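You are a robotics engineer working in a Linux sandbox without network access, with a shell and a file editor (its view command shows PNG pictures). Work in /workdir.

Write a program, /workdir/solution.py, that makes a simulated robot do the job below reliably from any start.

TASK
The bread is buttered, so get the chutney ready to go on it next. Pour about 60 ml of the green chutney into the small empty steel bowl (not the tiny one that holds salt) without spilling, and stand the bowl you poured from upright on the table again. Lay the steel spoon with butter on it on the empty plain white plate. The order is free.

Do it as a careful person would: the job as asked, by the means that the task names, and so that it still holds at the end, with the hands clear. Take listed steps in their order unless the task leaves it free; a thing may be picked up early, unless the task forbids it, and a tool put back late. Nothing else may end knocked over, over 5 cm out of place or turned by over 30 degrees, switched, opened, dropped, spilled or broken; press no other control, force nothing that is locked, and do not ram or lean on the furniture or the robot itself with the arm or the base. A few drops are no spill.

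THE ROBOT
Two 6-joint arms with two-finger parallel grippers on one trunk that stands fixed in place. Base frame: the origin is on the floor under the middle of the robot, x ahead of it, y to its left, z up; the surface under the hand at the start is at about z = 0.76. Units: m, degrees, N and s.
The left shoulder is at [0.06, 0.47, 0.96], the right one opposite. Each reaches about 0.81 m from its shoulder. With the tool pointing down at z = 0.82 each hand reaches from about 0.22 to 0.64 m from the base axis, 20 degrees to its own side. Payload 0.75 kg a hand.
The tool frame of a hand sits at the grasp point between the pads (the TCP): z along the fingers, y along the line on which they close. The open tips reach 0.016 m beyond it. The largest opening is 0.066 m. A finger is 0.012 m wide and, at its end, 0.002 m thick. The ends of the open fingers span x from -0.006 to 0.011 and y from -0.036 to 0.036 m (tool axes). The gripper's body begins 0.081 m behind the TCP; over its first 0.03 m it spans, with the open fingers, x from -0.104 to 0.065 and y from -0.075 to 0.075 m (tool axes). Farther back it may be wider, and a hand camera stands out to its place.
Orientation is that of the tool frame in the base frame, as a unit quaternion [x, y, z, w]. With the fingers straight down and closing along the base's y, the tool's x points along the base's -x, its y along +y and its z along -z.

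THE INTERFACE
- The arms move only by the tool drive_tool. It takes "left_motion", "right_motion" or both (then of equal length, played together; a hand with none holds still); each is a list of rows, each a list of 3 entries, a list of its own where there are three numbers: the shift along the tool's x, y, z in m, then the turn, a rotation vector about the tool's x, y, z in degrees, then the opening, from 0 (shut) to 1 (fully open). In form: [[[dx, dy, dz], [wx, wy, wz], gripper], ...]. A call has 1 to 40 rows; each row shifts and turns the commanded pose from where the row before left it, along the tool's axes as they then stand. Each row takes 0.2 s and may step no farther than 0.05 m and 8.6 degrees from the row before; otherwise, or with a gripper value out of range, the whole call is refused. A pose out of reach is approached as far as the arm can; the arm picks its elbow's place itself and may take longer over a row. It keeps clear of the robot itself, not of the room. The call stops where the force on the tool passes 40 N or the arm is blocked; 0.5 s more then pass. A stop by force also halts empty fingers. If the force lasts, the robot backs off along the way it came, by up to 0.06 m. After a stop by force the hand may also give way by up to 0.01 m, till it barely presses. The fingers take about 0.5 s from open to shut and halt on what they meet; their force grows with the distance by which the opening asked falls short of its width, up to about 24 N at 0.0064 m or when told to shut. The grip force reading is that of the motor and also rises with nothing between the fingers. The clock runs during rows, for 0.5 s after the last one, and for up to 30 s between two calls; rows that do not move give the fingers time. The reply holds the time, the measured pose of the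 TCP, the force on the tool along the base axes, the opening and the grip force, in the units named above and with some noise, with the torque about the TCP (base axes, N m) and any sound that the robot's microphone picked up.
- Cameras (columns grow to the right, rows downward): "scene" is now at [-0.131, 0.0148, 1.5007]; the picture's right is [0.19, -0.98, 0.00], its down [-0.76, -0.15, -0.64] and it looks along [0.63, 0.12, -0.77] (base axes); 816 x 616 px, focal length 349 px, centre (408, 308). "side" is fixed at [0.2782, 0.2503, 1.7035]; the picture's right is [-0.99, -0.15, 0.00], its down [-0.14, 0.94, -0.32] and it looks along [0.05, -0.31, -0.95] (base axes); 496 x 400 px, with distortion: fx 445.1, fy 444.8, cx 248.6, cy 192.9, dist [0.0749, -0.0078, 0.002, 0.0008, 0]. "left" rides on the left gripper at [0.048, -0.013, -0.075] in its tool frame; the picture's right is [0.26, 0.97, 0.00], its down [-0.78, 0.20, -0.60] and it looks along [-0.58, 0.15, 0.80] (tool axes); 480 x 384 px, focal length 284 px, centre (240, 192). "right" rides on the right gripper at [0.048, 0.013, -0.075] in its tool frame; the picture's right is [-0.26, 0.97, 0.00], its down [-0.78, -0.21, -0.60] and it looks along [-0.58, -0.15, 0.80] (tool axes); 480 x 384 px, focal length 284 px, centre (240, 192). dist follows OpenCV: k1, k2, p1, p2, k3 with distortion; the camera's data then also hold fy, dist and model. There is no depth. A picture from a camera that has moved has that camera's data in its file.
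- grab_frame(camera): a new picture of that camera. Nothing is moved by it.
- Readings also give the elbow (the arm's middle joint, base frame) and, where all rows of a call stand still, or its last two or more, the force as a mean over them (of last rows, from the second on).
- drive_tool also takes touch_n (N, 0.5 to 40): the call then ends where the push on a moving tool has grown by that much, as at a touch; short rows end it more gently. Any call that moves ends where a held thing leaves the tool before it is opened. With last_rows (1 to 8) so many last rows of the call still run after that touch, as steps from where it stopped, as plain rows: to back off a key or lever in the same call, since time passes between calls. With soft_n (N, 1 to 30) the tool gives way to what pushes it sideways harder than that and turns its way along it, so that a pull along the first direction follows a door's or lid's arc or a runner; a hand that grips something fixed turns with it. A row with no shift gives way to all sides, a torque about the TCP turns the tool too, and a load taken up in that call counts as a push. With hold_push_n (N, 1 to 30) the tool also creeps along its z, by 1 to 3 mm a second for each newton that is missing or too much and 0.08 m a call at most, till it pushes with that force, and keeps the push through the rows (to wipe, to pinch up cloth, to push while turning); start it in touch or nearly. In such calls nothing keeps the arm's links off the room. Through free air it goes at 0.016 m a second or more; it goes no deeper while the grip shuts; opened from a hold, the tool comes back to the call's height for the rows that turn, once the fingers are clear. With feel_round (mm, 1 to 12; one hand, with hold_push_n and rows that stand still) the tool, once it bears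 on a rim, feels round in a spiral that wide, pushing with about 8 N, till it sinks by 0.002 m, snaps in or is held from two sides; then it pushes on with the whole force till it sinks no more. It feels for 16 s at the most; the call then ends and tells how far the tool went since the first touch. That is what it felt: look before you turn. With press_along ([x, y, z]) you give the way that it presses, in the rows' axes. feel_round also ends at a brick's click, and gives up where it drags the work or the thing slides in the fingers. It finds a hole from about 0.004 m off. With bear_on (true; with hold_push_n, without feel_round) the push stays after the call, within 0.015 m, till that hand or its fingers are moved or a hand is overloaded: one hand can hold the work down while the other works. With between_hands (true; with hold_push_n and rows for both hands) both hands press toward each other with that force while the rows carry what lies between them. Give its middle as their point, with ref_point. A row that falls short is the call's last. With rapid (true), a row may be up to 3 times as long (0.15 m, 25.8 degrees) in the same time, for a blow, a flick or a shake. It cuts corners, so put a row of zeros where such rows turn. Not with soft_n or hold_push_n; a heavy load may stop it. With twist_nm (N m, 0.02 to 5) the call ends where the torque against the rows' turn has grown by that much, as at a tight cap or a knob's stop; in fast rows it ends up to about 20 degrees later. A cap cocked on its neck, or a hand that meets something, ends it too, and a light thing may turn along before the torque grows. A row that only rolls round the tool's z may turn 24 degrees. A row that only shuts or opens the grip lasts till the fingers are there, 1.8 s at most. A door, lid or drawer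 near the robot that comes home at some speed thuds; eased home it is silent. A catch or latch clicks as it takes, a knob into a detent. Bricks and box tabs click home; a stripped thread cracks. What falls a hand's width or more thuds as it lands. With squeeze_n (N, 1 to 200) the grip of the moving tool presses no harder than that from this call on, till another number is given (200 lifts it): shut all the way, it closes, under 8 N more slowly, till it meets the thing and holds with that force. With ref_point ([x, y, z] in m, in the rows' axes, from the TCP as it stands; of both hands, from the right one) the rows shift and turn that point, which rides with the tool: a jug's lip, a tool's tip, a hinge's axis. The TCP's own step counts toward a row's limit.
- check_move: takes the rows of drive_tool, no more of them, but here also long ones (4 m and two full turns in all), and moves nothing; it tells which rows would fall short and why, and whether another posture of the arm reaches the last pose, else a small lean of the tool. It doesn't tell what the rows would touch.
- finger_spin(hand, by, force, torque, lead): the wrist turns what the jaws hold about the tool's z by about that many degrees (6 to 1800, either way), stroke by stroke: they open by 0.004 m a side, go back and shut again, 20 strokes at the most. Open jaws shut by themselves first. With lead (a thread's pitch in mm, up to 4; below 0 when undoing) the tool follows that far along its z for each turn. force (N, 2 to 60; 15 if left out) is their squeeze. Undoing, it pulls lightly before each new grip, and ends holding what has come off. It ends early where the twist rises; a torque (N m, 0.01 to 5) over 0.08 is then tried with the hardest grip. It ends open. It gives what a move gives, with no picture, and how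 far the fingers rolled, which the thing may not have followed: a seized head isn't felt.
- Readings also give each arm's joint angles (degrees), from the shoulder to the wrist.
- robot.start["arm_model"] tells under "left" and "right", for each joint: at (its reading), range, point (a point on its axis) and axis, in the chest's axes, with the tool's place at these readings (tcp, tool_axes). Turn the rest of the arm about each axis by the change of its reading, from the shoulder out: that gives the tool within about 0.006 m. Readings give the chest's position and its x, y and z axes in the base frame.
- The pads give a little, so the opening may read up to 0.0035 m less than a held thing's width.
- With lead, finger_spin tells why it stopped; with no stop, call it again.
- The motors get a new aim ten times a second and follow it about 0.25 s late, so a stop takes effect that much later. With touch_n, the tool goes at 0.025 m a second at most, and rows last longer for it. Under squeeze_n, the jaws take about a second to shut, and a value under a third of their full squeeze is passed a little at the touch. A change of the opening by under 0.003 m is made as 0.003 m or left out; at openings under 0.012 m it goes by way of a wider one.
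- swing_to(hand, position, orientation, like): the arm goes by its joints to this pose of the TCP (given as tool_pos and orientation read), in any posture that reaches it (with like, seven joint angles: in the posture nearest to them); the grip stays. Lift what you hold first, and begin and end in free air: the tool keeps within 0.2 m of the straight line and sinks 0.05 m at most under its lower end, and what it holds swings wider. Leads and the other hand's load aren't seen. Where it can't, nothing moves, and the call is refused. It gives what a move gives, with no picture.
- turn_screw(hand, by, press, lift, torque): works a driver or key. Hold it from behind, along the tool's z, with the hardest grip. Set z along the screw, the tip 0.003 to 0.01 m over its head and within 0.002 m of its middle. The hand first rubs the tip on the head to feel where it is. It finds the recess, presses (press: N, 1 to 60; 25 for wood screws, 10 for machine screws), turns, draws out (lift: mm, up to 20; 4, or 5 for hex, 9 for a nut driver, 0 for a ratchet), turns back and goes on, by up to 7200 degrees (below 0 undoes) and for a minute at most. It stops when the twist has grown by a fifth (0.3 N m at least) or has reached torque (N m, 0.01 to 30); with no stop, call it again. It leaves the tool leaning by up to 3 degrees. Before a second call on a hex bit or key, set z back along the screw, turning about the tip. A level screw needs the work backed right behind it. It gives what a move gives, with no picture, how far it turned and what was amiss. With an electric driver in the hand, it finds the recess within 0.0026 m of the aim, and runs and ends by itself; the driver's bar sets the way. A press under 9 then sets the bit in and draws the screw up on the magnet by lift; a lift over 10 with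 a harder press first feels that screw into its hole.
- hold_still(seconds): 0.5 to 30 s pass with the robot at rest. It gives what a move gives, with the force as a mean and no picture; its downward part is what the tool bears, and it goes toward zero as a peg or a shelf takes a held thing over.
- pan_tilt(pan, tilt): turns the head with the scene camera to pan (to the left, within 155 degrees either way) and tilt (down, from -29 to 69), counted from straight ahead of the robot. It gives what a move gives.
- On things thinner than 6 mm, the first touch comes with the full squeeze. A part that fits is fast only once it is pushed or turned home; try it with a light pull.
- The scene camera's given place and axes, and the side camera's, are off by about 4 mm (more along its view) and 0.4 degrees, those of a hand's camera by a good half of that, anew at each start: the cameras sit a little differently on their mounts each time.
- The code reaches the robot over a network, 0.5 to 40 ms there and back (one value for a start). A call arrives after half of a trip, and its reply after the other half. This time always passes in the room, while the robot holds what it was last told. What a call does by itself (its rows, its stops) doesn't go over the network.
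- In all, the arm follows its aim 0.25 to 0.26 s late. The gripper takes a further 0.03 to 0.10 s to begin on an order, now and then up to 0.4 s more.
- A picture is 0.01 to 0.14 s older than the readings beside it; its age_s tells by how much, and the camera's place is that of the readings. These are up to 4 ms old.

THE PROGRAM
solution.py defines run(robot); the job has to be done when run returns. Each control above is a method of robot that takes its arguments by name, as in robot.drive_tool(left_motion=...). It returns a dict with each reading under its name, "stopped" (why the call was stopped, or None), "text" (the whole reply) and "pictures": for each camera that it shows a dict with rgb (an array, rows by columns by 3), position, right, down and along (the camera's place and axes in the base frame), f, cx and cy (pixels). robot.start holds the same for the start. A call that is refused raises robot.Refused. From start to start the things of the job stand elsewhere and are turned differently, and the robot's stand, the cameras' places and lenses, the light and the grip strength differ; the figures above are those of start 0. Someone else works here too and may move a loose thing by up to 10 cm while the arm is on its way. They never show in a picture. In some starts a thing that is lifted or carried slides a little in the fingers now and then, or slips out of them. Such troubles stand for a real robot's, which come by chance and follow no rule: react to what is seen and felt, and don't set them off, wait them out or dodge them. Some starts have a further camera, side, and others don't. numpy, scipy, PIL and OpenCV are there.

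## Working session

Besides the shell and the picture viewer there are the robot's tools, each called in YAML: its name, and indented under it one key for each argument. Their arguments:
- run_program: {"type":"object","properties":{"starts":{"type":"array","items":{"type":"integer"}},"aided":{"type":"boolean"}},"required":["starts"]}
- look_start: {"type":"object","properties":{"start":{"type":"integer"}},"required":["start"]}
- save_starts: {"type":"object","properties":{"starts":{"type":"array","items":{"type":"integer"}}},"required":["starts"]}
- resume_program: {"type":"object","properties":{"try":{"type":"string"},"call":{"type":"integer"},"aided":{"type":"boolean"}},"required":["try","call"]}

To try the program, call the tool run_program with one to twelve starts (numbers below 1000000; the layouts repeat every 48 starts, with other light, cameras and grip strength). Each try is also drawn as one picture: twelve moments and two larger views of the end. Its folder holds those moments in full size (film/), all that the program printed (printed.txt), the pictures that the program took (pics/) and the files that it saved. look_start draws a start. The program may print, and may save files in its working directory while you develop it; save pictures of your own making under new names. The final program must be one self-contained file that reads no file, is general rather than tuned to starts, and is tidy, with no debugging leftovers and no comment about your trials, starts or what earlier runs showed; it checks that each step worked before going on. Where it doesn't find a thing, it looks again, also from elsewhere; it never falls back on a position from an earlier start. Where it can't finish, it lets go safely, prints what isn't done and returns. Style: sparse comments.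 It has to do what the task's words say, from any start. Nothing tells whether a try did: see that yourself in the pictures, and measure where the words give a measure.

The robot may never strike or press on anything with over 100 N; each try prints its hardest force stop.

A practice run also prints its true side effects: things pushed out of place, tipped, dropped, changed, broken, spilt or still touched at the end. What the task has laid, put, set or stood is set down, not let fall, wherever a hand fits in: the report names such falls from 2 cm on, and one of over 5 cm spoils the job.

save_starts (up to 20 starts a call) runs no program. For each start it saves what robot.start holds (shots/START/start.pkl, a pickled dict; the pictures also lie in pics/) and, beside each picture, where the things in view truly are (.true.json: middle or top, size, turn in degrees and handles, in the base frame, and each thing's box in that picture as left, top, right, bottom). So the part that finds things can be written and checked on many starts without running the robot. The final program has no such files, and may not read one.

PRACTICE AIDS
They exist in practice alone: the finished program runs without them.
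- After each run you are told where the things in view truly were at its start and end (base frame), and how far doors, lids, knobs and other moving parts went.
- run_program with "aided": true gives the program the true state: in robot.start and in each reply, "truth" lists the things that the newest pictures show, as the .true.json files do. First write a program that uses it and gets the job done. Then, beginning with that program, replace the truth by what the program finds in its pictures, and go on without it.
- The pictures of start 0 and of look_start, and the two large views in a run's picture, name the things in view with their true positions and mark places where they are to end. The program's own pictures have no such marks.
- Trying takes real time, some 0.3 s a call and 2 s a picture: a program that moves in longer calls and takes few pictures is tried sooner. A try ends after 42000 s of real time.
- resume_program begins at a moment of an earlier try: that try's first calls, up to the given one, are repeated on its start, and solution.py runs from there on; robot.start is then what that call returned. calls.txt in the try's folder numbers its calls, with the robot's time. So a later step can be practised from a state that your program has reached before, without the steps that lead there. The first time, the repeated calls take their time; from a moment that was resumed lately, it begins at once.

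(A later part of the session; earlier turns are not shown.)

```bash
cd /workdir && cat src/p2_sight.py
```

```text
# ---------------------------------------------------------------- sight

CELL = 0.002
# The spoon's half width along its length, from the end of the handle to the tip.
SPOON_OUTLINE = ([-0.092, -0.085, -0.07, -0.04, -0.01, 0.015, 0.024, 0.035, 0.05, 0.065, 0.08, 0.092],
                 [0.004, 0.008, 0.009, 0.0075, 0.005, 0.004, 0.008, 0.017, 0.021, 0.0195, 0.013, 0.002])
SPOON_HEIGHT, BUTTER_AT, PLATE_WELL = 0.009, 0.07, 0.009


def ramp(x, low, high):
    return np.clip((x - low) / (high - low), 0, 1)


def sample(image, uv):
    return map_coordinates(image, [uv[..., 1], uv[..., 0]], order=1, cval=np.nan)


def circle(centre, normal, radius, n):
    return centre + radius * heading(np.arange(n) * 360 / n) @ between(UP, normal).T


def offsets(reach):
    g = np.arange(-round(reach / CELL), round(reach / CELL) + 1) * CELL
    return np.meshgrid(g, g, indexing="ij")


def mean_under(image, mask):
    return cv2.filter2D(image, -1, (mask / mask.sum()).astype(np.float32), borderType=cv2.BORDER_REPLICATE)


class Camera:
    def __init__(self, picture):
        self.position = np.array(picture["position"], float)
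        self.axes = Rotation.from_matrix(np.transpose([picture[k] for k in ("right", "down", "along")])).as_matrix()
        self.focal, self.centre = picture["f"], np.array([picture["cx"], picture["cy"]]) - 0.5
        self.rgb = np.asarray(picture["rgb"], np.float32)
        r, g, b = np.moveaxis(cv2.GaussianBlur(self.rgb, (0, 0), 0.7), -1, 0)
        self.red = (r - g) / (r + g + 20)
        self.green = (g - np.maximum(r, b)) / (g + 20)
        self.blue = (b - np.maximum(r, g)) / (b + 20)
        self.yellow = (np.minimum(r, g) - b - abs(r - g)) / (g + 20)
        self.light = np.maximum(r, np.maximum(g, b))
        self.wood = ramp(self.red, 0.06, 0.22)

    def pixels(self, points):
        q = (np.asarray(points) - self.position) @ self.axes
        return q[..., :2] / np.maximum(q[..., 2:], 1e-3) * self.focal + self.centre

    def rays(self, uv):
        return np.concatenate([(uv - self.centre) / self.focal, np.ones_like(uv[..., :1])], -1) @ self.axes.T

    def hit(self, uv, point, normal):
        rays = self.rays(uv)
        return self.position + rays * ((point - self.position) @ normal / (rays @ normal))[..., None]

    def at(self, image, points):
        return sample(image, self.pixels(points))


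class TopView:
    """A picture seen as if from straight above, over a rectangle of the table."""

    def __init__(self, camera, low, high):
        self.camera, self.low = camera, np.array(low[:2])
        self.x, self.y = np.meshgrid(np.arange(low[0], high[0], CELL), np.arange(low[1], high[1], CELL), indexing="ij")

    def of(self, image, z, unseen=0.5):
        uv = self.camera.pixels(np.stack([self.x, self.y, np.full_like(self.x, z)], -1)).astype(np.float32)
        return cv2.remap(image.astype(np.float32), uv, None, cv2.INTER_LINEAR, borderValue=unseen)

    def peak(self, score, z):
        i = np.unravel_index(np.argmax(score), score.shape)
        return float(score[i]), np.array([self.x[i], self.y[i], z])

    def near(self, point, radius):
        return np.hypot(self.x - point[0], self.y - point[1]) < radius

    def find_round(self, thing, filling=None, least=0.5):
        """The middle of the rim of a round thing, which shows as a disc of its size on the red wood."""
        z = TABLE + thing.height
        r = np.hypot(*offsets(thing.radius + 0.01)) - thing.radius
        wood = self.of(self.camera.wood, z)
        score = mean_under(wood, abs(r - 0.005) < 0.002) - mean_under(wood, abs(r + 0.003) < 0.002)
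        score -= mean_under(wood, r < -0.005)
        if filling is not None:
            score -= 1 - ramp(mean_under(self.of(filling, z, 0), r < -0.012), 0.2, 0.7)
        score, middle = self.peak(score, z)
        if VERBOSE: print('round', thing.radius, round(score, 2), middle)  #D
        return middle if score > least else None

    def find_plate(self, least=0.5):
        return self.find_round(PLATE, (self.camera.light > 110) & (abs(self.camera.red) < 0.08) & (self.camera.yellow < 0.1), least)

    def find_spoon(self, directions, plate, z=TABLE + SPOON_HEIGHT, least=0.55):
        """The pose of the spoon on the wood or on the plate, x toward its buttered tip."""
        camera = self.camera
        ground = self.of(np.where(camera.light < 30, 0.5, camera.wood), z)
        if plate is not None and (dish := self.near(plate, PLATE.radius + 0.004)).any():
            light = self.of(camera.light, z)
            white = ramp(light / np.median(light[dish]), 0.65, 0.9) * (1 - self.of(ramp(camera.yellow, 0.05, 0.15), z))
            ground = np.maximum(ground, white * dish).astype(np.float32)
        butter = self.of(ramp(camera.yellow, 0.05, 0.2), z, 0)
        x, y = offsets(0.104)
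        found = []
        for direction in directions:
            c, s, _ = heading(direction)
            u, v = c * x + s * y, c * y - s * x
            beyond = abs(v) - np.interp(u, *SPOON_OUTLINE)
            score = 0.3 * mean_under(butter, np.hypot(u - BUTTER_AT, v) < 0.012)
            for part in (abs(u + 0.038) < 0.052, abs(u - 0.056) < 0.034):
                score += 0.5 * (mean_under(ground, part & (abs(beyond - 0.006) < 0.003)) - mean_under(ground, part & (beyond < 0)))
            found.append((*self.peak(score, z), direction))
        score, middle, direction = max(found, key=lambda f: f[0])
        if VERBOSE: print('spoon score', round(score, 2), middle, direction)  #D
        return frame(middle, yaw(direction)) if score > least else None


def fit_rim(camera, bowl, centre, normal=UP, search=60):
    """Middle and axis of a bowl's rim near the given pose, and the share of it that was seen."""
    g, radius = np.arange(-search, search + 1, 2.0), bowl.radius
    filling = ramp(camera.green, 0.06, 0.16) * (bowl is SOURCE)
    shifts = np.stack(np.meshgrid(g, g), -1).reshape(-1, 1, 2)
    guesses = []
    for scale in (0.88, 0.94, 1, 1.06, 1.13):
        c = camera.position + (centre - camera.position) * scale
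        outer, inner = (sample(camera.wood, camera.pixels(circle(c, normal, radius * k, 48)) + shifts) for k in (1.07, 0.94))
        score = np.nan_to_num(outer - inner).mean(1)
        score += 0.5 * np.nan_to_num(sample(filling, camera.pixels(circle(c, normal, radius * 0.7, 16)) + shifts)).mean(1)
        ray = unit(camera.rays(camera.pixels(c) + shifts[score.argmax(), 0]))
        guesses.append((score.max(), camera.position + ray * np.linalg.norm(c - camera.position)))
    x = np.r_[max(guesses, key=lambda guess: guess[0])[1], 0, 0]
    across = between(UP, normal)[:, :2]

    def axis(x):
        return unit(normal + across @ x[3:])

    def misfit(x):
        spokes = camera.hit(edge, x[:3], axis(x)) - x[:3]
        on_rim = x[:3] + radius * spokes / np.linalg.norm(spokes, axis=1, keepdims=True)
        return np.r_[((camera.pixels(on_rim) - edge) * outward).sum(1), x[3:] / 0.1]

    for width in (12, 8, 5, 3, 2.5):
        uv = camera.pixels(circle(x[:3], axis(x), radius, 120))
        outward = (np.roll(uv, -1, 0) - np.roll(uv, 1, 0)) @ [[0, -1], [1, 0]]
        outward /= np.linalg.norm(outward, axis=1, keepdims=True) * np.sign(((uv - uv.mean(0)) * outward).sum())
        probes = uv[:, None] + np.arange(-width - 1.5, width + 1.51, 0.25)[:, None] * outward[:, None]
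        red = np.clip(sample(camera.red, probes), 0, 0.35)
        step = np.nan_to_num(red[:, 12:] - red[:, :-12])
        seen = step.max(1) > 0.12
        if seen.sum() < 15:
            return centre, normal, 0.0
        edge, outward = probes[np.arange(len(uv)), step.argmax(1) + 6][seen], outward[seen]
        fit = least_squares(misfit, x, loss="cauchy", f_scale=max(0.5, width / 6), x_scale=[1e-3] * 3 + [1e-2] * 2)
        x = fit.x
    return x[:3], axis(x), float((abs(fit.fun[:-2]) < 1).sum() / len(uv))


class Scene:
    """Where the things of the job stand, and how much room everything else leaves."""

    def __init__(self, camera):
        top = self.top = TopView(camera, (0.16, -0.7), (0.86, 0.7))
        self.source = top.find_round(SOURCE, ramp(camera.green, 0.08, 0.2))
        self.dip = top.find_round(DIP)
        self.plate = top.find_plate()
        self.spoon = top.find_spoon(range(0, 360, 10), self.plate)
        if self.spoon is not None:
            z = TABLE + SPOON_HEIGHT + PLATE_WELL * (self.plate is not None and apart(self.spoon[:3, 3], self.plate) < PLATE.radius)
            self.spoon = spoon_near(camera, frame(at_height(self.spoon[:3, 3], z), self.spoon[:3, :3]), self.plate, 8, 0.5)

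        # One view gives no heights, so each kind of colour stands for the tallest thing that has it.
        wood_red = np.median(camera.red[camera.wood > 0.9]) if (camera.wood > 0.9).any() else 0.3
        kinds = [(camera.wood < 0.4, 0.02, 0.036, 0.024), (camera.blue > 0.25, 0.05, 0.075, 0.04),
                 ((camera.light < 70) & (camera.wood < 0.2), 0.09, 0.14, 0.09), (camera.red > wood_red + 0.16, 0.14, 0.21, 0.03)]
        own = top.x < 0.235
        for middle, thing in ((self.source, SOURCE), (self.dip, DIP), (self.plate, PLATE)):
            if middle is not None:
                own |= top.near(middle + (middle - camera.position) * FLAT * (thing.height - 0.02) / 0.72, thing.radius + 0.004)
        if self.spoon is not None:
            own |= top.near(place(self.spoon, [[0.056, 0, 0]])[0], 0.038)
        self.layers = []
        for colour, seen_at, height, least in kinds:
            mask = ((top.of(colour, TABLE + seen_at, 0) > 0.5) & ~own).astype(np.uint8)
            mask = cv2.morphologyEx(mask, cv2.MORPH_OPEN, (np.hypot(*offsets(least / 2)) <= least / 2).astype(np.uint8))
            if mask.any():
                self.layers.append((TABLE + height, CELL * distance_transform_edt(mask == 0)))

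    def rounds(self, *left_out):
        """Middle of the top and radius of the things of the job, as far as they were found."""
        things = {"source": (self.source, SOURCE.radius), "dip": (self.dip, DIP.radius), "plate": (self.plate, PLATE.radius),
                  "spoon": (None if self.spoon is None else place(self.spoon, [[0.058, 0, 0.012]])[0], 0.032)}
        return [thing for name, thing in things.items() if name not in left_out and thing[0] is not None]

    def columns(self, points, rounds):
        """The top of each obstacle and the points' distance from it along the table."""
        cell = np.clip(np.rint((points[..., :2] - self.top.low) / CELL).astype(int), 0, np.array(self.top.x.shape) - 1)
        return ([(height, distance[cell[..., 0], cell[..., 1]]) for height, distance in self.layers]
                + [(middle[2], np.linalg.norm((points - middle)[..., :2], axis=-1) - radius) for middle, radius in rounds])

    def bare(self, points, rounds):
        """How far the table is bare around each point."""
        return np.min([distance for _, distance in self.columns(points, rounds)] + [points[..., 0] - 0.25], 0)

    def room(self, centres, radii, rounds):
        """The least clearance of each set of balls."""
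        free = centres[..., 2] - TABLE
        for height, distance in self.columns(centres, rounds):
            free = np.minimum(free, np.hypot(np.maximum(distance, 0), np.maximum(centres[..., 2] - height, 0)))
        return (free - radii).min(-1)


def spoon_near(camera, guess, plate, degrees, least):
    top = TopView(camera, guess[:3, 3] - 0.135, guess[:3, 3] + 0.135)
    return top.find_spoon(azimuth(guess[:3, 0]) + np.arange(-degrees, degrees + 1, 2), plate, guess[2, 3], least)


def hidden(eyes, points, balls):
    """For each eye and point, whether one of the balls is in between."""
    centres, radii = balls
    sights = points - eyes[:, None]
    length = np.linalg.norm(sights, axis=-1, keepdims=True)
    to_ball = centres - eyes[:, None]
    along = sights / length @ np.swapaxes(to_ball, -1, -2)
    return (((to_ball ** 2).sum(-1)[:, None] - along ** 2 < radii ** 2) & (along > 0) & (along < length)).any(-1)


def poured_ml(camera, rim, in_the_way=None):
    """The chutney in the steel bowl, from the line on its far wall where the dull mirror image meets the brighter surface."""
    angles = np.linspace(-60, 60, 49)
    depths = np.arange(0.004, DIP.floor + 0.003, 0.0004)
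    wall = (rim + wall_radius(DIP, depths)[:, None, None] * heading(azimuth(rim - camera.position) + angles)
            - depths[:, None, None] * UP)
    seen = np.linalg.norm(camera.hit(camera.pixels(wall), rim, UP) - rim, axis=-1) < 0.9 * DIP.radius
    if in_the_way is not None:
        seen &= ~hidden(camera.position[None], wall.reshape(-1, 3), in_the_way).reshape(seen.shape)
    green = ramp(np.nan_to_num(camera.at(camera.green, wall)), 0.06, 0.16)
    if (green * seen).sum() < 0.05 * seen.sum():
        return 0.0
    glow = np.log(np.nan_to_num(camera.at(camera.rgb[..., 1] - 0.5 * camera.rgb[..., 2], wall)).clip(0) + 10)
    step = np.clip(glow[6:] - glow[:-6], 0, 0.3) * green[6:] * seen[6:] * seen[:-6]
    step = cv2.GaussianBlur(step, (1, 0), 0, sigmaY=1.2)
    rows, columns = np.arange(len(step))[:, None], np.arange(len(angles))
    lines = np.array([np.nan_to_num(sample(step, np.stack(np.broadcast_arrays(columns, rows + slope * np.sin(np.radians(angles))), -1))).mean(1)
                      for slope in range(-12, 13, 2)])
    if VERBOSE: print('level strength', round(lines.max(), 3), 'depth', round(depths[3 + lines.max(0).argmax()], 4), 'slope', lines.max(1).argmax() - 6, 'seen', round(seen.mean(), 2))  #D
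    return volume_ml(DIP, depths[3 + lines.max(0).argmax()]) if lines.max() > 0.03 else None
```

```bash
cd /workdir && cat src/p3_arm.py
```

```text
# ---------------------------------------------------------------- driving

PARKED = np.array([0.0, -25, 112, 0, 90, 0])
JOINT_LIMITS = np.array([[-150, -90, 20, -175, 1, -175], [150, 70, 175, 175, 125, 175]])
# The joints stick: by so many degrees the aim has to run ahead of each, turning back and turning forth.
LEADS = np.array([[-0.15, -1.2, -0.4, -0.3, -0.5, -0.2], [0.15, 0.6, 0.3, 0.3, 0.2, 0.2]])
LEAD_SPREAD = np.array([0.4, 0.6, 1.0, 1.0, 0.8, 1.0])


def spacing(balls, others):
    """The least gap between each of some sets of balls and all of the others."""
    (a, ra), (b, rb) = balls, others
    b, rb = b.reshape(-1, 3), np.broadcast_to(rb, b.shape[:-1]).ravel()
    squares = (a ** 2).sum(-1)[..., None] + (b ** 2).sum(-1) - 2 * a @ b.T
    return (np.sqrt(np.maximum(squares, 0)) - ra[:, None] - rb).min((-2, -1))


def snapshot(robot, name):
    reply = robot.grab_frame(camera=name)  #D
    if 'truth' in reply: TRUTH.update({t['name']: t for t in reply['truth']})  #D
    if reply: return Camera(reply["pictures"][name])  #D
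    return Camera(robot.grab_frame(camera=name)["pictures"][name])


def burden(q):
    """The shoulder lags more when it lifts an arm that is stretched out."""
    factors = np.ones((2, 6))
    factors[0, 1] += max(q[1], 0) / 55
    return factors


class Arm(Kinematics):
    """Poses are true ones: skew is the turn from the tool as it is read to the tool as its camera shows it to be."""

    def __init__(self, robot, hand):
        super().__init__(hand, robot.start)
        self.robot, self.hand, self.reading = robot, hand, robot.start
        self.skew, self.opening, self.leads = np.eye(3), 1.0, LEADS.copy()
        self.aim = self.read()

    def read(self):
        return frame(self.reading[self.hand + "_tool_pos"], Rotation.from_quat(self.reading[self.hand + "_orientation"]).as_matrix())

    def pose(self):
        T = self.read()
        return frame(T[:3, 3], self.skew @ T[:3, :3])

    def joints(self, T):
        return self.inverse(frame(T[..., :3, 3], self.skew.T @ T[..., :3, :3]))

    def width(self):
        return self.reading[self.hand + "_grip_width"]

    def look(self):
        camera, tip = snapshot(self.robot, self.hand), self.pose()[:3, 3]
        camera.position, camera.axes = tip + self.skew @ (camera.position - tip), self.skew @ camera.axes
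        return camera

    def level_by(self, centre, normal):
        """Takes the skew from the axis of a standing bowl; gives the bowl's corrected place."""
        R, tip = between(normal, UP), self.pose()[:3, 3]
        self.skew = R @ self.skew
        return tip + R @ (centre - tip)

    def drive(self, aims, **options):
        for first in range(0, len(aims), 40):
            rows = []
            for T in aims[first:first + 40]:
                step, self.aim = np.linalg.inv(self.aim) @ T, T
                rows.append([step[:3, 3].tolist(), np.degrees(rotvec(step[:3, :3])).tolist(), self.opening])
            try:
                self.reading = self.robot.drive_tool(**{self.hand + "_motion": rows}, **options)
            except self.robot.Refused as refusal:
                self.aim = self.read()
                raise Setback(f"a move of the {self.hand} arm was refused: {refusal}")
            far, angle = gap(self.aim, self.read())
            if self.reading["stopped"] or far > 0.08 or angle > 15:
                self.aim = self.read()
                raise Setback(f"the {self.hand} arm was stopped: {self.reading['stopped'] or 'it fell short'}")

    def follow(self, path):
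        """Goes through these joint angles, leading each joint by what it lagged when it last turned that way."""
        before = self.inverse(self.read())
        lead, ways, aims = self.inverse(self.aim) - before, np.full(6, -1), []
        for q in path:
            turning = abs(q - before) > 0.08
            ways = np.where(turning, q > before, ways)
            lead = np.where(turning, (self.leads * burden(q))[ways, range(6)], lead)
            before = np.where(turning, q, before)
            aims.append(self.forward(np.clip(q + lead, *JOINT_LIMITS)))
        self.drive(polyline([self.aim, *aims], 0.048, 8.4))
        q = self.inverse(self.read())
        lag = np.clip(self.inverse(self.aim) - q, LEADS[0] * burden(q)[0] - LEAD_SPREAD, LEADS[1] + LEAD_SPREAD)
        if VERBOSE and abs(self.inverse(self.aim) - q - lag).max() > 0.3: print('   resync', np.round(self.inverse(self.aim) - q - lag, 1))  #D
        self.aim = self.forward(q + lag)
        self.leads = np.where(ways == [[0], [1]], np.clip(lag / burden(q), LEADS - LEAD_SPREAD, LEADS + LEAD_SPREAD), self.leads)
        if VERBOSE: print('   t', self.reading['time_s'], self.hand, len(path), 'miss', np.round((self.read() - self.forward(path[-1]))[:3, 3] * 1e3, 1), 'q', np.round(q), 'lead', np.round(self.inverse(self.aim) - q, 1), 'F', round(np.linalg.norm(self.reading[self.hand + '_wrist_force'])), 'w', self.width())  #D

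    def trace(self, poses, step=0.012, degrees=3.0):
        self.follow(self.joints(polyline([self.pose(), *poses], step, degrees)))

    def settle(self, T, tolerance=0.003, step=0.012):
        for _ in range(3):
            self.trace([T], step)
            if gap(self.pose(), T)[0] < tolerance:
                break

    def rise(self, height):
        self.trace([shifted(self.pose(), height * UP)], 0.008)

    def touch_down(self):
        self.drive([self.aim] * 14, hold_push_n=2, press_along=(self.read()[:3, :3].T @ -UP).tolist())
        self.aim = frame(at_height(self.aim[:3, 3], self.read()[2, 3] - 0.007), self.aim[:3, :3])

    def grip(self, opening):
        self.opening = opening
        self.drive([self.aim])

    def wait(self, seconds):
        self.reading = self.robot.hold_still(seconds=seconds)

    def travel(self, T, scene, other):
        """Goes through free air, arching as high as the things on the table and the other arm ask."""
        start, end = self.inverse(self.read()), self.joints(T)

        def sweep(raised, n):
            s = np.linspace(0, 1, n + 1)[1:, None]
            return start + s * (end - start) + raised * np.sin(np.pi * s).clip(0) ** 0.6 * [0, -1, 0, 0, 0.5, 0]

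        def room(raised):
            balls = self.balls(self.forward(sweep(raised, 24)[1:-2]), fingers=True)
            free = spacing(balls, other.balls(other.pose(), fingers=True))
            return min(free.min(), scene.room(*balls, scene.rounds()).min() if scene else 1, 0.05)

        raised = max((0, 8, 16, 24, 32), key=room)
        if room(raised) < 0.03: print('travel', self.hand, np.round([room(r) for r in (0, 8, 16, 24, 32)], 3))  #D
        self.follow(sweep(raised, int(2 + (abs(end - start) * [1.5, 1.5, 1, 1, 1, 0.7]).max() / 4 + raised / 2)))

    def park(self, scene, other, waist=0):
        self.skew, self.opening = np.eye(3), 1.0
        T = self.forward(PARKED + [waist * self.side, 0, 0, 0, 0, 0])
        if gap(self.pose(), T)[0] > 0.03:
            self.travel(T, scene, other)
```

```bash
cd /workdir && cat src/p4_plan.py
```

```text
# ---------------------------------------------------------------- planning

SPOON_LIFT = 0.055
GRIP_DEPTH, BOWL_HOVER = 0.016, 0.07
CARRY_LOW, CARRY_HIGH = 0.022, 0.064
# Against the tilt: the lip's height over the other bowl's rim, and how far it is held toward the shoulder.
LIP_HEIGHT = ([0, 20, 35, 50, 60, 72, 95], [0.072, 0.06, 0.046, 0.033, 0.027, 0.024, 0.03])
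LIP_SHORT = ([0, 20, 40], [0.04, 0.016, 0])
LIP_BACK, MOST_TILT = 0.008, 88
BOWL_BALLS = (np.vstack([0.028 * heading(np.arange(8) * 45) - 0.022 * UP, 0.042 * heading(np.arange(14) * 360 / 14) - 0.008 * UP]),
              np.r_[np.full(8, 0.022), np.full(14, 0.009)])
SPOTS = np.array([[x, y, TABLE] for x in np.arange(0.3, 0.57, 0.02) for y in np.arange(-0.16, 0.17, 0.02)])


def merit(arm, scene, poses, rounds):
    """Zero where a pose leaves plenty of joint range and room, minus infinity where it leaves too little."""
    ease = arm.ease(poses)
    room = scene.room(*arm.balls(poses), rounds)
    score = -3 * (1 - ramp(ease, 0, 14)) ** 2 - 3 * (1 - ramp(room, 0.005, 0.035)) ** 2
    return np.where((ease > 0) & (room > 0.005), score, -np.inf)


def merit_from_above(arm, scene, poses, rounds, height):
    return np.minimum(merit(arm, scene, poses, rounds), merit(arm, scene, shifted(poses, height * UP), rounds))


def ranked(scores, n):
    """The indices of the n best finite scores."""
    order = np.argsort(-scores, axis=None)[:n]
    return [np.unravel_index(i, scores.shape) for i in order if np.isfinite(scores.flat[i])]


def best_of(plans):
    return max((plan for plan in plans if plan), key=lambda plan: plan.score, default=None)


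def spoon_grasps():
    """Tool poses in the spoon's frame with the fingertips just clear of the table, and what speaks against each."""
    grasps, costs = [], []
    for along, facing, pitch in itertools.product((-0.005, -0.022, -0.038), (0, 180), range(-40, 41, 10)):
        reach = 0.016 * np.cos(np.radians(pitch)) + 0.006 * abs(np.sin(np.radians(pitch)))
        grasps.append(frame([along, 0, reach + 0.001 - SPOON_HEIGHT], fingers_down(facing, pitch)))
        costs.append((pitch / 50) ** 2 + abs(along + 0.012) * 20)
    return np.array(grasps), np.array(costs)


def rests_on_plate(arm, plate):
    """Poses of the spoon with its bowl in the well of the plate and its handle on the rim, and what speaks against each."""
    rests, costs = [], []
    for direction, nearer in itertools.product(range(0, 360, 10), (0, 0.012, 0.024)):
        middle = plate - 0.012 * heading(direction) + nearer * unit((arm.shoulder - plate) * FLAT)
        rests.append(frame(at_height(middle, TABLE + PLATE_WELL + SPOON_HEIGHT + 0.004), yaw(direction) @ nod(4)))
        costs.append(nearer * 50)
    return np.array(rests), np.array(costs)


def spoon_handling(arm, scene, rests):
    """A score for each rest of the spoon and each grasp."""
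    return merit_from_above(arm, scene, rests[..., None, :, :] @ spoon_grasps()[0], scene.rounds(), SPOON_LIFT)


def plan_spoon_move(arm, scene, rests, costs):
    grasps, grasp_costs = spoon_grasps()
    fingers = scene.bare(place(scene.spoon @ grasps, [[0, -0.024, 0], [0, 0.024, 0]]), scene.rounds("spoon", "plate")).min(-1)
    scores = (spoon_handling(arm, scene, scene.spoon) + spoon_handling(arm, scene, rests)
              - grasp_costs - costs[:, None] - 4 * (1 - ramp(fingers, 0, 0.012)))
    for r, g in ranked(scores, 30):
        carry = shifted(line(scene.spoon @ grasps[g], rests[r] @ grasps[g]), SPOON_LIFT * UP)
        if np.isfinite(merit(arm, scene, carry, scene.rounds())).all():
            return SimpleNamespace(score=scores[r, g], arm=arm, grasp=grasps[g], rest=rests[r])
    return None


def plan_spoon_relay(giver, taker, scene):
    """One hand lays the spoon on a bare spot from where the other one gets it to the plate."""
    rests = frame(SPOTS[:, None] + SPOON_HEIGHT * UP, yaw(np.arange(0, 360, 20))).reshape(-1, 4, 4)
    outline = [[-0.085, 0, 0], [-0.05, 0, 0], [-0.02, -0.018, 0], [-0.02, 0.018, 0], [0.02, 0, 0], [0.055, 0, 0], [0.08, 0, 0]]
    bare = scene.bare(place(rests, outline), scene.rounds("spoon")).min(-1)
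    rests, bare = rests[bare > 0.028], bare[bare > 0.028]
    if not len(rests):
        return None
    on_plate, costs = rests_on_plate(taker, scene.plate)
    onward = (spoon_handling(taker, scene, on_plate) - costs[:, None]).max(0) - spoon_grasps()[1]
    onward = (spoon_handling(taker, scene, rests) + onward).max(1)
    return plan_spoon_move(giver, scene, rests, 2 * (1 - ramp(bare, 0.028, 0.05)) - onward)


def plan_spoon(arms, scene):
    return (best_of(plan_spoon_move(arm, scene, *rests_on_plate(arm, scene.plate)) for arm in arms)
            or best_of(plan_spoon_relay(giver, taker, scene) for giver, taker in (arms, arms[::-1])))


def rim_grasps():
    """Pinches of the rim in the bowl's frame, which has x toward the lip. They lean so that the bowl hangs level."""
    grasps, costs = [], []
    for (pitch, lean, cost), side in itertools.product(((15, 10, 0), (30, 10, 0.5), (42, 10, 1.5)), (-1, 1)):
        R = turn([1, 0, 0], -side * lean) @ fingers_down(0, pitch)
        tip, inside = R @ [0.006, 0, 0.016], R[:, 2] * GRIP_DEPTH / -R[2, 2]
        pinch = frame([0.6 * inside[0] - tip[0] - 0.0015, side * 0.047 + inside[1] - tip[1], -GRIP_DEPTH - tip[2]], R)
        for lip in range(0, 181, 15):
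            grasps.append(frame(np.zeros(3), yaw(side * lip)) @ pinch)
            costs.append(cost + (90 - abs(lip - 90)) / 45)
    return np.array(grasps), np.array(costs)


def bowl_balls(poses):
    return place(poses, BOWL_BALLS[0]), BOWL_BALLS[1]


def joined(*sets):
    return np.concatenate([centres for centres, _ in sets], -2), np.concatenate([radii for _, radii in sets])


def pouring(arm, dip, direction, tilt):
    """The pose of the chutney bowl with its lip over the other bowl. Until it can flow it stays nearer to the arm."""
    R = yaw(direction) @ nod(tilt)
    lip = (dip - LIP_BACK * heading(direction) + np.multiply.outer(np.interp(tilt, *LIP_HEIGHT), UP)
           + np.multiply.outer(np.interp(tilt, *LIP_SHORT), unit((arm.shoulder - dip) * FLAT)))
    return frame(lip - SOURCE.radius * R[..., 0], R)


def carry_path(arm, scene, grasp, start, end):
    """Poses of the upright bowl, just over the table where that is bare, with a score."""
    path = np.concatenate([start[None], line(start, end, 0.01, 4)])
    crowded = scene.bare(path[:, :3, 3], scene.rounds("source")) < SOURCE.radius + 0.03
    way = np.linalg.norm((path[:, None, :3, 3] - path[crowded, :3, 3]) * FLAT, axis=-1).min(1, initial=1)
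    path[:, 2, 3] = TABLE + SOURCE.height + np.clip(CARRY_HIGH - 2 * way, CARRY_LOW, None)
    score = merit(arm, scene, path @ grasp, scene.rounds("source")).min()
    if not np.isfinite(score) or scene.room(*bowl_balls(path), scene.rounds("source")).min() < 0.008:
        return None, -np.inf
    return path, score / 2 - (3 + 5 * crowded.mean()) * apart(start[:3, 3], end[:3, 3])


def picking(arm, scene, source, directions):
    """A score for each rim grasp and each direction of the lip."""
    poses = frame(source[..., None, None, :], yaw(directions)) @ rim_grasps()[0][:, None]
    fingers = scene.room(place(poses, [[0, -0.024, -0.01], [0, 0.024, -0.01]]), 0.012, scene.rounds("source"))
    approach = np.minimum(merit(arm, scene, poses, scene.rounds("source")), merit(arm, scene, withdrawn(poses, BOWL_HOVER), scene.rounds("source")))
    return approach - 5 * (1 - ramp(fingers, 0, 0.015))


def lookouts(arm, scene):
    """Poses from which this hand's camera sees the empty bowl and the air over it, with a score for each."""
    direction, slope, distance, roll, aim = np.reshape(np.meshgrid(
        np.arange(0, 360, 15), (27, 35, 43, 51), (0.22, 0.27, 0.33), np.arange(-180, 180, 30), (0.012, 0.04)), (5, -1))
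    view = yaw(direction) @ nod(90 + slope)
    R = view @ yaw(roll) @ np.array([between(unit(z * UP - arm.lens), UP) for z in (0.012, 0.04)])[(aim > 0.02) * 1]
    poses = frame(scene.dip + 0.035 * UP - distance[:, None] * view[..., 2] - R @ arm.lens, R)
    score = merit(arm, scene, poses, scene.rounds()) - 9 * (distance - 0.22) - ((slope - 35) / 14) ** 2
    score -= 4 * (1 - arm.sees(poses, circle(scene.dip + 0.07 * UP, UP, 0.06, 12)).mean(1))
    usable = (scene.room(*arm.balls(poses, fingers=True), scene.rounds()) > 0.03) & arm.sees(poses, circle(scene.dip, UP, DIP.radius + 0.008, 12)).all(1)
    groups = [np.where(usable & (direction == d), score, -np.inf) for d in np.unique(direction)]
    best = sorted((i for group in groups for i, in ranked(group, 30)), key=lambda i: -score[i])
    return poses[best], score[best]


def pouring_balls(arm, grasp, bowl):
    """What hangs over the other bowl: the hand, the tilted bowl and the tongue of chutney at its lip."""
    tongue = place(bowl, [[SOURCE.radius, y, 0] for y in (-0.012, 0, 0.012)]) - 0.004 * UP
    return joined(arm.balls(bowl @ grasp), bowl_balls(bowl), (tongue, np.full(3, 0.008)))


def watching(eye, poses, arm, grasp, dip, direction, carried):
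    """How well the pour is seen from each lookout of the other hand, which has to keep out of its way."""
    bowls = pouring(arm, dip, direction, np.array([25, 50, 72, MOST_TILT]))
    lenses = place(poses, [eye.lens])[:, 0]
    passed = np.concatenate([carried, bowls])
    free = spacing(eye.balls(poses, fingers=True), joined(arm.balls(passed @ grasp), bowl_balls(passed)))
    wall = dip - 0.011 * UP + 0.035 * heading(azimuth(dip - lenses)[:, None] + np.linspace(-55, 55, 9))
    level = 1 - np.mean([hidden(lenses, wall, pouring_balls(arm, grasp, shifted(bowls[2], -drop * UP))) for drop in (0.003, 0.01)], (0, 2))
    rim = []
    for bowl in bowls[:2]:
        points = circle(bowl[:3, 3], bowl[:3, 2], SOURCE.radius + 0.005, 16)
        toward = lenses - bowl[:3, 3]
        facing = toward @ bowl[:3, 2] / np.linalg.norm(toward, axis=1)
        rim.append(ramp(facing, 0.1, 0.45) * (eye.sees(poses, points) & ~hidden(lenses, points, arm.balls(bowl @ grasp))).mean(1))
    rim = np.min(rim, 0)
    score = -5 * (1 - level) - 5 * (1 - rim) - 2 * (1 - ramp(free, 0.03, 0.06))
    return np.where((free > 0.03) & (level > 0.55) & (rim > 0.5), score, -np.inf)


def pour_scores(arm, scene, directions):
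    """A score for each rim grasp and each direction of pouring."""
    grasps, costs = rim_grasps()
    bowls = pouring(arm, scene.dip, directions[:, None], np.array([0, 20, 40, 65, MOST_TILT]))
    room = scene.room(*bowl_balls(bowls), scene.rounds("source", "dip")).min(-1)
    scores = merit(arm, scene, bowls @ grasps[:, None, None], scene.rounds("source")).min(-1)
    return np.where(room > 0.015, scores - costs[:, None], -np.inf)


def plan_pour(arm, eye, scene, source):
    directions = np.arange(0, 360, 15)
    picks = picking(arm, scene, source, directions)[:, None] - abs(wrap(directions - directions[:, None])) / 90
    scores = pour_scores(arm, scene, directions) + picks.max(-1)
    poses, views = lookouts(eye, scene)
    plans = []
    for g, d in ranked(scores, 40 if len(poses) else 0):
        if plans and best_of(plans).score > scores[g, d] + views[0] - 1:
            break
        grasp, start = rim_grasps()[0][g], frame(source, yaw(directions[picks[g, d].argmax()]))
        path, carrying = carry_path(arm, scene, grasp, start, pouring(arm, scene.dip, directions[d], 0))
        if path is None:
            continue
        sight = views + watching(eye, poses, arm, grasp, scene.dip, directions[d], path[::4])
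        if np.isfinite(sight.max()):
            plans.append(SimpleNamespace(score=scores[g, d] + carrying + sight.max(), arm=arm, grasp=grasp, start=start, path=path,
                                         direction=directions[d], eye=eye, lookout=poses[sight.argmax()]))
            plans[-1].parts = np.round([scores[g, d], carrying, views[sight.argmax()], sight.max() - views[sight.argmax()], g], 1)  #D
    return best_of(plans)


def plan_bowl_relay(giver, taker, scene):
    """One hand stands the chutney bowl on a bare spot from where the other one can pour it."""
    directions = np.arange(0, 360, 15)
    spots = SPOTS + SOURCE.height * UP
    spots = spots[scene.bare(spots, scene.rounds("source")) > SOURCE.radius + 0.025]
    spots = spots[np.linalg.norm(spots - scene.source, axis=1) > 0.03]
    if not len(spots) or not np.isfinite(pour_scores(taker, scene, directions).max()):
        return None
    grasps, costs = rim_grasps()
    plain = costs == 0
    give, take = (picking(arm, scene, spots, directions)[:, plain] for arm in (giver, taker))
    picks = picking(giver, scene, scene.source, directions)[plain, None] - abs(wrap(directions - directions[:, None])) / 90
    scores = give + picks.max(-1) + take.max((1, 2), keepdims=True)
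    scores -= 2 * (1 - ramp(scene.bare(spots, scene.rounds("source")) - SOURCE.radius, 0.025, 0.05))[:, None, None]
    tried = set()
    for s, g, d in ranked(scores, 400):
        start, end = frame(scene.source, yaw(directions[picks[g, d].argmax()])), frame(spots[s], yaw(directions[d]))
        path, _ = carry_path(giver, scene, grasps[plain][g], start, end)
        if path is None or s in tried or len(tried) > 5:
            continue
        tried.add(s)
        onward = plan_pour(taker, giver, scene, spots[s])
        if onward:
            return SimpleNamespace(score=scores[s, g, d] + onward.score - 2, arm=giver, grasp=grasps[plain][g], start=start, path=path, eye=None)
    return None


def plan_chutney(arms, scene):
    pairs = (arms, arms[::-1])
    direct = best_of(plan_pour(arm, eye, scene, scene.source) for arm, eye in pairs)
    if direct and direct.score > -9:
        return direct
    return best_of([direct] + [plan_bowl_relay(giver, taker, scene) for giver, taker in pairs])
```

```bash
cd /workdir && cat src/p5_job.py
```

```text
# ---------------------------------------------------------------- the job

HEAD_VIEWS = ((0, 52), (20, 56), (-20, 56), (0, 42))
SPOON_WIDTHS, RIM_WIDTHS = (0.003, 0.022), (0.0018, 0.011)
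# Some chutney still runs while the bowl is being righted.
ENOUGH_ML = WANTED_ML - 5
TRIES = 6


def true(name, seen=None):  #D
    t = TRUTH.get(name)  #D
    if t: print('   true', name, t['centre'], 'tilt', t['tilt'], 'yaw', t['yaw'], '' if seen is None else np.round(1e3 * (seen - t['centre']), 1))  #D


def holds(arm, widths):
    return widths[0] < arm.width() < widths[1]


def check_hold(arm, widths, thing):
    if not holds(arm, widths):
        raise Setback(f"the {thing} is not in the {arm.hand} hand")


def set_down(arm, way, widths):
    """Takes what the hand holds along the way to its end, lowers it till it stands, and lets go."""
    for _ in range(3):
        if not holds(arm, widths):
            break
        try:
            nearest = np.argmin([np.dot(gap(arm.pose(), T), (1, 0.002)) for T in way])
            arm.trace(way[min(nearest + 1, len(way) - 1):])
            arm.settle(way[-1], 0.005)
            break
        except Setback as setback:
            print(setback)
    if holds(arm, widths):
        arm.touch_down()
    arm.grip(0.5)
    arm.trace([shifted(withdrawn(arm.pose(), 0.02), 0.01 * UP), shifted(withdrawn(arm.pose(), 0.03), 0.04 * UP)], 0.008)


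def standing_bowl(arm, bowl, expected):
    """Where the hand's camera sees the bowl, which has to be about where it was."""
    for _ in range(2):
        centre, normal, share = fit_rim(arm.look(), bowl, expected)
        if VERBOSE: print('bowl', arm.hand, bowl.radius, centre, normal, round(share, 2), 'expected', expected)  #D
        if share > 0.35 and normal[2] > 0.98 and np.linalg.norm(centre - expected) < 0.04:
            return arm.level_by(centre, normal)
    raise Setback("a bowl is not where it was")


def lowest_point(centre, normal):
    return centre - SOURCE.radius * unit(UP - normal * normal[2])


class Job:
    def __init__(self, robot):
        self.robot, self.arms, self.scene = robot, [Arm(robot, hand) for hand in HANDS], None
        self.poured = 0.0

    def other(self, arm):
        return self.arms[arm is self.arms[0]]

    def travel(self, arm, T):
        arm.travel(T, self.scene, self.other(arm))

    def park(self, waist=0):
        for arm in sorted(self.arms, key=lambda arm: -arm.pose()[2, 3]):
            arm.park(self.scene, self.other(arm), waist)

    def survey(self, *wanted):
        for waist in (0, -40):
            self.park(waist)
            for pan, tilt in HEAD_VIEWS:
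                self.robot.pan_tilt(pan=pan, tilt=tilt)
                scene = Scene(snapshot(self.robot, "scene"))
                if all(getattr(scene, name) is not None for name in wanted):
                    self.scene = scene
                    return scene
        raise Setback("not found: " + ", ".join(name for name in wanted if getattr(scene, name) is None))

    def spoon_step(self):
        """True if the spoon is seen to lie on the plate; else it is moved."""
        scene = self.survey("spoon", "plate")
        true('steel butter spoon', scene.spoon[:3, 3]); true('side plate', scene.plate)  #D
        middle, bowl = place(scene.spoon, [[0, 0, 0], [0.056, 0, 0]])
        if apart(middle, scene.plate) < 0.055 and apart(bowl, scene.plate) < 0.085:
            return True
        plan = plan_spoon(self.arms, scene)
        if not plan:
            raise Setback("no hand reaches the spoon and the plate")
        print('spoon plan', plan.arm.hand, round(plan.score, 1), 'grasp', plan.grasp[:3, 3], plan.grasp[:3, 2], plan.grasp[:3, 0], 'rest', plan.rest[:3, 3], round(azimuth(plan.rest[:3, 0])))  #D
        arm = plan.arm
        self.take_spoon(arm, plan.grasp)
        taken, put = arm.pose(), plan.rest @ plan.grasp
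        way = [shifted(put, SPOON_LIFT * UP), shifted(taken, SPOON_LIFT * UP), shifted(taken, 0.015 * UP)]
        try:
            check_hold(arm, SPOON_WIDTHS, "spoon")
            arm.rise(SPOON_LIFT)
            check_hold(arm, SPOON_WIDTHS, "spoon")
            arm.trace(way[:1], 0.02, 5)
            check_hold(arm, SPOON_WIDTHS, "spoon")
            plate = TopView(snapshot(self.robot, "scene"), scene.plate - 0.22, scene.plate + 0.22).find_plate(0.1)
            true('steel butter spoon', plan.rest[:3, 3])  #D
            if plate is not None and apart(plate, scene.plate) > 0.02:
                raise Setback("the plate is not where it was")
            way = [way[0], shifted(put, 0.012 * UP)]
        finally:
            set_down(arm, polyline(way), SPOON_WIDTHS)
        return False

    def take_spoon(self, arm, grasp):
        spoon = self.scene.spoon
        arm.opening = 0.65
        self.travel(arm, shifted(spoon @ grasp, SPOON_LIFT * UP))
        for height in (0.03, 0.016):
            seen = spoon_near(arm.look(), spoon, self.scene.plate, 12, 0.28)
            if seen is None or apart(seen[:3, 3], spoon[:3, 3]) > 0.04:
                raise Setback("the spoon is not where it was")
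            aside = (place(seen, [grasp[:3, 3]]) - place(spoon, [grasp[:3, 3]]))[0] @ spoon[:3, 1]
            if VERBOSE: print('aside', round(aside, 4), 'along', round((seen - spoon)[:3, 3] @ spoon[:3, 0], 4))  #D
            spoon = shifted(spoon, aside * spoon[:3, 1])
            arm.settle(shifted(spoon @ grasp, height * UP), 0.004)
        arm.touch_down()
        arm.grip(0)

    def chutney_step(self):
        """True if the chutney has been poured and its bowl is seen to stand; else it is poured or brought within reach."""
        scene = self.survey("source", "dip")
        true('steel bowl of green chutney', scene.source); true('small steel dip bowl', scene.dip)  #D
        if self.poured >= ENOUGH_ML:
            return True
        plan = plan_chutney(self.arms, scene)
        if not plan:
            raise Setback("no hand can pour from where the bowls stand")
        arm, dip = plan.arm, None
        print('chutney plan', arm.hand, round(plan.score, 1), *(('dir', plan.direction, plan.parts) if plan.eye else ('relay', plan.path[-1, :3, 3])))  #D
        if plan.eye:
            self.travel(plan.eye, shifted(plan.lookout, 0.04 * UP))
            plan.eye.trace([plan.lookout])
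            dip = standing_bowl(plan.eye, DIP, scene.dip)
        start = self.take_bowl(arm, plan.start, plan.grasp)
        fading = np.linspace(1, 0, len(plan.path))[:, None]
        trail = list(shifted(plan.path, fading * (start - plan.start)[:3, 3]) @ plan.grasp)
        way = None
        try:
            check_hold(arm, RIM_WIDTHS, "chutney bowl")
            arm.trace(trail[:1], 0.006)
            check_hold(arm, RIM_WIDTHS, "chutney bowl")
            arm.look(); true('steel bowl of green chutney', (arm.pose() @ np.linalg.inv(plan.grasp))[:3, 3] - 0.022 * UP)  #D
            arm.trace(trail[1:])
            if plan.eye:
                self.pour(plan, dip, trail)
            else:
                way = trail
        finally:
            way = way or trail[::-1]
            set_down(arm, way + [frame(at_height(way[-1][:3, 3], (start @ plan.grasp)[2, 3] + 0.012), way[-1][:3, :3])], RIM_WIDTHS)
        if plan.eye:
            plan.eye.rise(0.04)
        return False

    def take_bowl(self, arm, start, grasp):
        arm.opening = 0.55
        self.travel(arm, withdrawn(start @ grasp, BOWL_HOVER))
        for height in (0.035, 0):
            start = frame(standing_bowl(arm, SOURCE, start[:3, 3]), start[:3, :3])
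            true('steel bowl of green chutney', start[:3, 3] - 0.022 * UP)  #D
            arm.settle(withdrawn(start @ grasp, height), 0.0025 if height == 0 else 0.006, 0.008)
        arm.grip(0)
        return start

    def pour(self, plan, dip, trail):
        """Tilts step by step while the other hand's camera guides the lip and gauges the level. Rights the bowl in any case."""
        arm, eye, grasp = plan.arm, plan.eye, plan.grasp
        tilt, step = 0, 22

        def poses(first, last, degrees):
            tilts = np.linspace(first, last, int(np.ceil(abs(last - first) / degrees)) + 1)
            return pouring(arm, dip, plan.direction, tilts[min(1, len(tilts) - 1):]) @ grasp

        try:
            while self.poured < ENOUGH_ML and tilt < MOST_TILT:
                arm.trace(poses(tilt, tilt + step, 2 if tilt < 30 else 1))
                tilt += step
                arm.wait(2.5 if tilt > 40 else 0.5)
                check_hold(arm, RIM_WIDTHS, "chutney bowl")
                camera, held = eye.look(), arm.pose() @ np.linalg.inv(grasp)
                centre, _, share = fit_rim(camera, DIP, dip, search=8)
                print('TILT', round(tilt, 1), 'dip', round(share, 2), np.round(1e3 * (centre - dip), 1), end=' ')  #D
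                LOG.append(dict(tilt=tilt, position=camera.position, axes=camera.axes, rgb=camera.rgb.astype(np.uint8), f=camera.focal, c=camera.centre, held=held, grasp=grasp, dip=dip, tool=arm.pose(), hand=arm.hand, direction=plan.direction, truth=dict(TRUTH), time=arm.reading['time_s']))  #D
                centre, normal, share = fit_rim(camera, SOURCE, held[:3, 3], held[:3, 2], 50 if tilt < 40 else 20)
                print('held', round(share, 2), np.round(1e3 * (centre - held[:3, 3]), 1), round(np.degrees(np.arccos(normal[2])), 1), 'turned', round(np.degrees(np.arccos(min(1, normal @ held[:3, 2]))), 1))  #D
                if 'steel bowl of green chutney' in TRUTH:  #D
                    tt = TRUTH['steel bowl of green chutney']; tn = (yaw(azimuth(normal)) @ nod(tt['tilt']))[:, 2]  #D
                    tl = lowest_point(tt['centre'] + 0.022 * tn, tn) - TRUTH['small steel dip bowl']['centre'] - 0.018 * UP  #D
                    print('   true tilt', tt['tilt'], 'lip', np.round(1e3 * tl @ yaw(plan.direction), 1), 'seen lip', np.round(1e3 * (lowest_point(centre, normal) - dip) @ yaw(plan.direction), 1), 'wanted', np.round(1e3 * (place(pouring(arm, dip, plan.direction, tilt), [[SOURCE.radius, 0, 0]])[0] - dip) @ yaw(plan.direction), 1))  #D
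                if share > 0.35 and np.linalg.norm(centre - held[:3, 3]) < 0.04 and normal @ held[:3, 2] > 0.93:
                    if tilt <= 40:
                        held = frame(centre, between(held[:3, 2], unit(0.3 * held[:3, 2] + 0.7 * normal)) @ held[:3, :3])
                    held = shifted(held, (0.8 if tilt <= 40 else 0.4) * (lowest_point(centre, normal) - lowest_point(held[:3, 3], held[:3, 2])))
                    grasp = np.linalg.inv(held) @ arm.pose()
                level = poured_ml(camera, dip, pouring_balls(arm, grasp, held))
                rising = level is not None and level > self.poured + 4
                self.poured = self.poured if level is None else level
                print('   ML', level)  #D
                if tilt < 40:
                    step = 9
                elif rising and self.poured > 30:
                    step = 0
                else:
                    step = float(np.clip((ENOUGH_ML - self.poured) / 8, 1, 3))
        finally:
            if holds(arm, RIM_WIDTHS) and tilt > 40:
                arm.trace(poses(tilt, 38, 2))
                arm.wait(6)
                tilt = 38
                camera = eye.look(); print('AFTER', poured_ml(camera, dip))  #D
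                LOG.append(dict(LOG[-1], tilt=38, rgb=camera.rgb.astype(np.uint8), held=arm.pose() @ np.linalg.inv(grasp), tool=arm.pose()))  #D
                pickle.dump(LOG, open('log.pkl', 'wb'))  #D
            if tilt:
                trail += list(poses(0, tilt, 3))


import pickle; LOG = []  #D


def run(robot):
    job = Job(robot)
    steps = {"the spoon is not on the plate": job.spoon_step, "the chutney is not poured": job.chutney_step}
    for undone, step in list(steps.items()):
        for _ in range(TRIES):
            try:
                if step():
                    del steps[undone]
                    break
            except Setback as setback:
                print(setback)
    job.park()
    print("Not done: " + "; ".join(steps) if steps else f"Done: about {job.poured:.0f} ml poured.")
```

```bash
cd /workdir && cat tools/t_pour.py tools/scenes.py tools/logs.py tools/build.sh tools/t_spoon.py; ls runs; ls runs/017_start7 runs/017_start7/pics
```

```text
from scenes import *
np.set_printoptions(precision=2,suppress=True,linewidth=250)
for s in (map(int,sys.argv[1:]) if sys.argv[1:] else range(36)):
    arms,S=get(s)
    t=time.time(); p=plan_chutney(arms,S); t=round(time.time()-t,1)
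    if p is None: print(s,S.source[:2],S.dip[:2],None,t); continue
    if p.eye is None: print(s,S.source[:2],S.dip[:2],'relay',p.arm.hand,p.path[-1,:3,3],round(p.score,1),t); continue
    v=S.dip-place(p.lookout,[p.eye.lens])[0]
    print(s,S.source[:2],S.dip[:2],p.arm.hand,round(p.score,1),p.parts,'dir',p.direction,'pick',round(azimuth(p.start[:3,0])),'q75',np.round(p.arm.inverse(pouring(p.arm,S.dip,p.direction,75)@p.grasp)),'view',round(azimuth(v)),round(np.degrees(np.arcsin(-unit(v)[2]))),round(np.linalg.norm(v),2),t)
import sys,json,time,glob,pickle,os,copy; sys.path[:0]=['/workdir/tools','/workdir/out']
from full import *; import full; full.VERBOSE=False
from vis import load
np.set_printoptions(precision=3,suppress=True,linewidth=200)
class Fake: pass
def things(s):
    d=json.load(open(f'/workdir/shots/{s}/pics/000_scene.true.json')); d=d.get('things',d)
    return {t['name']:t for t in d}
def raw(s):
    f=f'/workdir/out/scene{s}.pkl'
    if not os.path.exists(f):
        S=Scene(Camera(load(f'/workdir/runs/010_start{s}/pics/005_scene' if s<12 else f'/workdir/shots/{s}/pics/000_scene')))
        S.top.camera=None
        pickle.dump(S,open(f,'wb'))
    return pickle.load(open(f,'rb'))
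def table(s): return tuple(things(s)['plank table']['top'][:2])
def get(s):
    rb=Fake(); rb.start=pickle.load(open(f'/workdir/shots/{s}/start.pkl','rb'))
    S=raw(s)
    if s>=12:
        same=[k for k in range(12) if table(k)==table(s)]
        if same: S.layers=raw(same[0]).layers
        else: print('(own layers)',end=' ')
    return [Arm(rb,h) for h in HANDS],S
import sys,glob,pickle; sys.path[:0]=['/workdir/tools','/workdir/out']
from full import *; import full; full.VERBOSE=False
from mont import mont
def frames(run):
    return pickle.load(open(glob.glob(f'/workdir/runs/{run}/log.pkl')[0],'rb'))
def cam(d):
    return Camera(dict(position=d['position'],right=d['axes'][:,0],down=d['axes'][:,1],along=d['axes'][:,2],f=d['f'],cx=d['c'][0]+.5,cy=d['c'][1]+.5,rgb=d['rgb']))
def upright(d,size=(400,400),zoom=2.0,up=0.035):
    """homography to a camera that looks at the dip with world up on top"""
    c=cam(d); z=unit(d['dip']+up*UP-c.position); x=unit(np.cross(z,UP)); y=np.cross(z,x)
    f=c.focal*zoom*np.linalg.norm(d['dip']-c.position)/.28
    u,v=np.meshgrid(np.arange(size[0])-size[0]/2,np.arange(size[1])-size[1]/2)
    uv=c.pixels(c.position+z+u[...,None]/f*x+v[...,None]/f*y).astype(np.float32)
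    im=cv2.remap(d['rgb'][:,:,::-1].copy(),uv,None,cv2.INTER_CUBIC)
    def draw(P,col):
        q=(np.asarray(P)-c.position)@np.array([x,y,z]).T
        for p in q[:,:2]/q[:,2:]*f+np.array(size)/2: cv2.circle(im,tuple(np.round(p*4).astype(int)),3,col,-1,cv2.LINE_AA,2)
    return im,draw
if __name__=='__main__':
    ims=[];names=[]
    for run in sys.argv[1:]:
        L=frames(run)
        for i in np.linspace(0,len(L)-1,6).round().astype(int):
            im,draw=upright(L[i],(320,400),2.0,.05); ims.append(im); names.append(f"{run} {i} t{L[i]['tilt']:.0f}")
    mont(ims,6,'/workdir/out/a.png',names)
#!/bin/bash
# build.sh: solution.py with debug lines; build.sh final: without them
cd /workdir && python - "$@" <<'P'
import glob,sys,re
full='\n\n'.join(open(f).read().rstrip('\n')+'\n' for f in sorted(glob.glob('src/p[0-9]_*.py')))
open('/workdir/out/full.py','w').write(full)
clean=re.sub(r'\n{4,}','\n\n\n','\n'.join(l for l in full.split('\n') if not l.endswith('#D')))
open('/workdir/out/clean.py','w').write(clean)
open('/workdir/solution.py','w').write(clean if sys.argv[1:]==['final'] else full)
compile(clean,'clean','exec'); compile(full,'full','exec')
P
from scenes import *
for s in range(36):
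    arms,S=get(s)
    if S.plate is None: continue
    t=time.time(); p=plan_spoon(arms,S)
    if p is None: print(s,S.spoon[:2,3],S.plate,None); continue
    print(s,S.spoon[:2,3],S.plate[:2],p.arm.hand,round(p.score,2),p.grasp[0,3],np.round(p.arm.inverse(S.spoon@p.grasp)),np.round(p.arm.inverse(p.rest@p.grasp)),round(np.degrees(np.arcsin(p.grasp[0,2]))),round(apart(p.rest[:3,3],S.plate),3),round(time.time()-t,1))
003_start0
004_start0
005_start0
006_start0
007_start0
008_start6
009_start0
010_start0
010_start1
010_start10
010_start11
010_start2
010_start3
010_start4
010_start5
010_start6
010_start7
010_start8
010_start9
011_start0
011_start1
011_start4
012_start1
013_start1
013_start4
014_start1
014_start4
014_start7
015_start0
016_start0
017_start1
017_start6
017_start7
runs/017_start7:
calls.txt
film
film.png
log.pkl
pics
printed.txt
solution.py

runs/017_start7/pics:
000_left.json
000_left.png
000_right.json
000_right.png
000_scene.json
000_scene.png
000_side.json
000_side.png
005_scene.json
005_scene.png
008_right.json
008_right.png
010_right.json
010_right.png
018_scene.json
018_scene.png
028_scene.json
028_scene.png
030_scene.json
030_scene.png
034_left.json
034_left.png
037_right.json
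037_right.png
039_right.json
039_right.png
044_right.json
044_right.png
049_left.json
049_left.png
052_left.json
052_left.png
056_left.json
056_left.png
060_left.json
060_left.png
063_left.json
063_left.png
067_left.json
067_left.png
071_left.json
071_left.png
074_left.json
074_left.png
078_left.json
078_left.png
081_left.json
081_left.png
085_left.json
085_left.png
088_left.json
088_left.png
092_left.json
092_left.png
095_left.json
095_left.png
099_left.json
099_left.png
103_left.json
103_left.png
116_scene.json
116_scene.png
```

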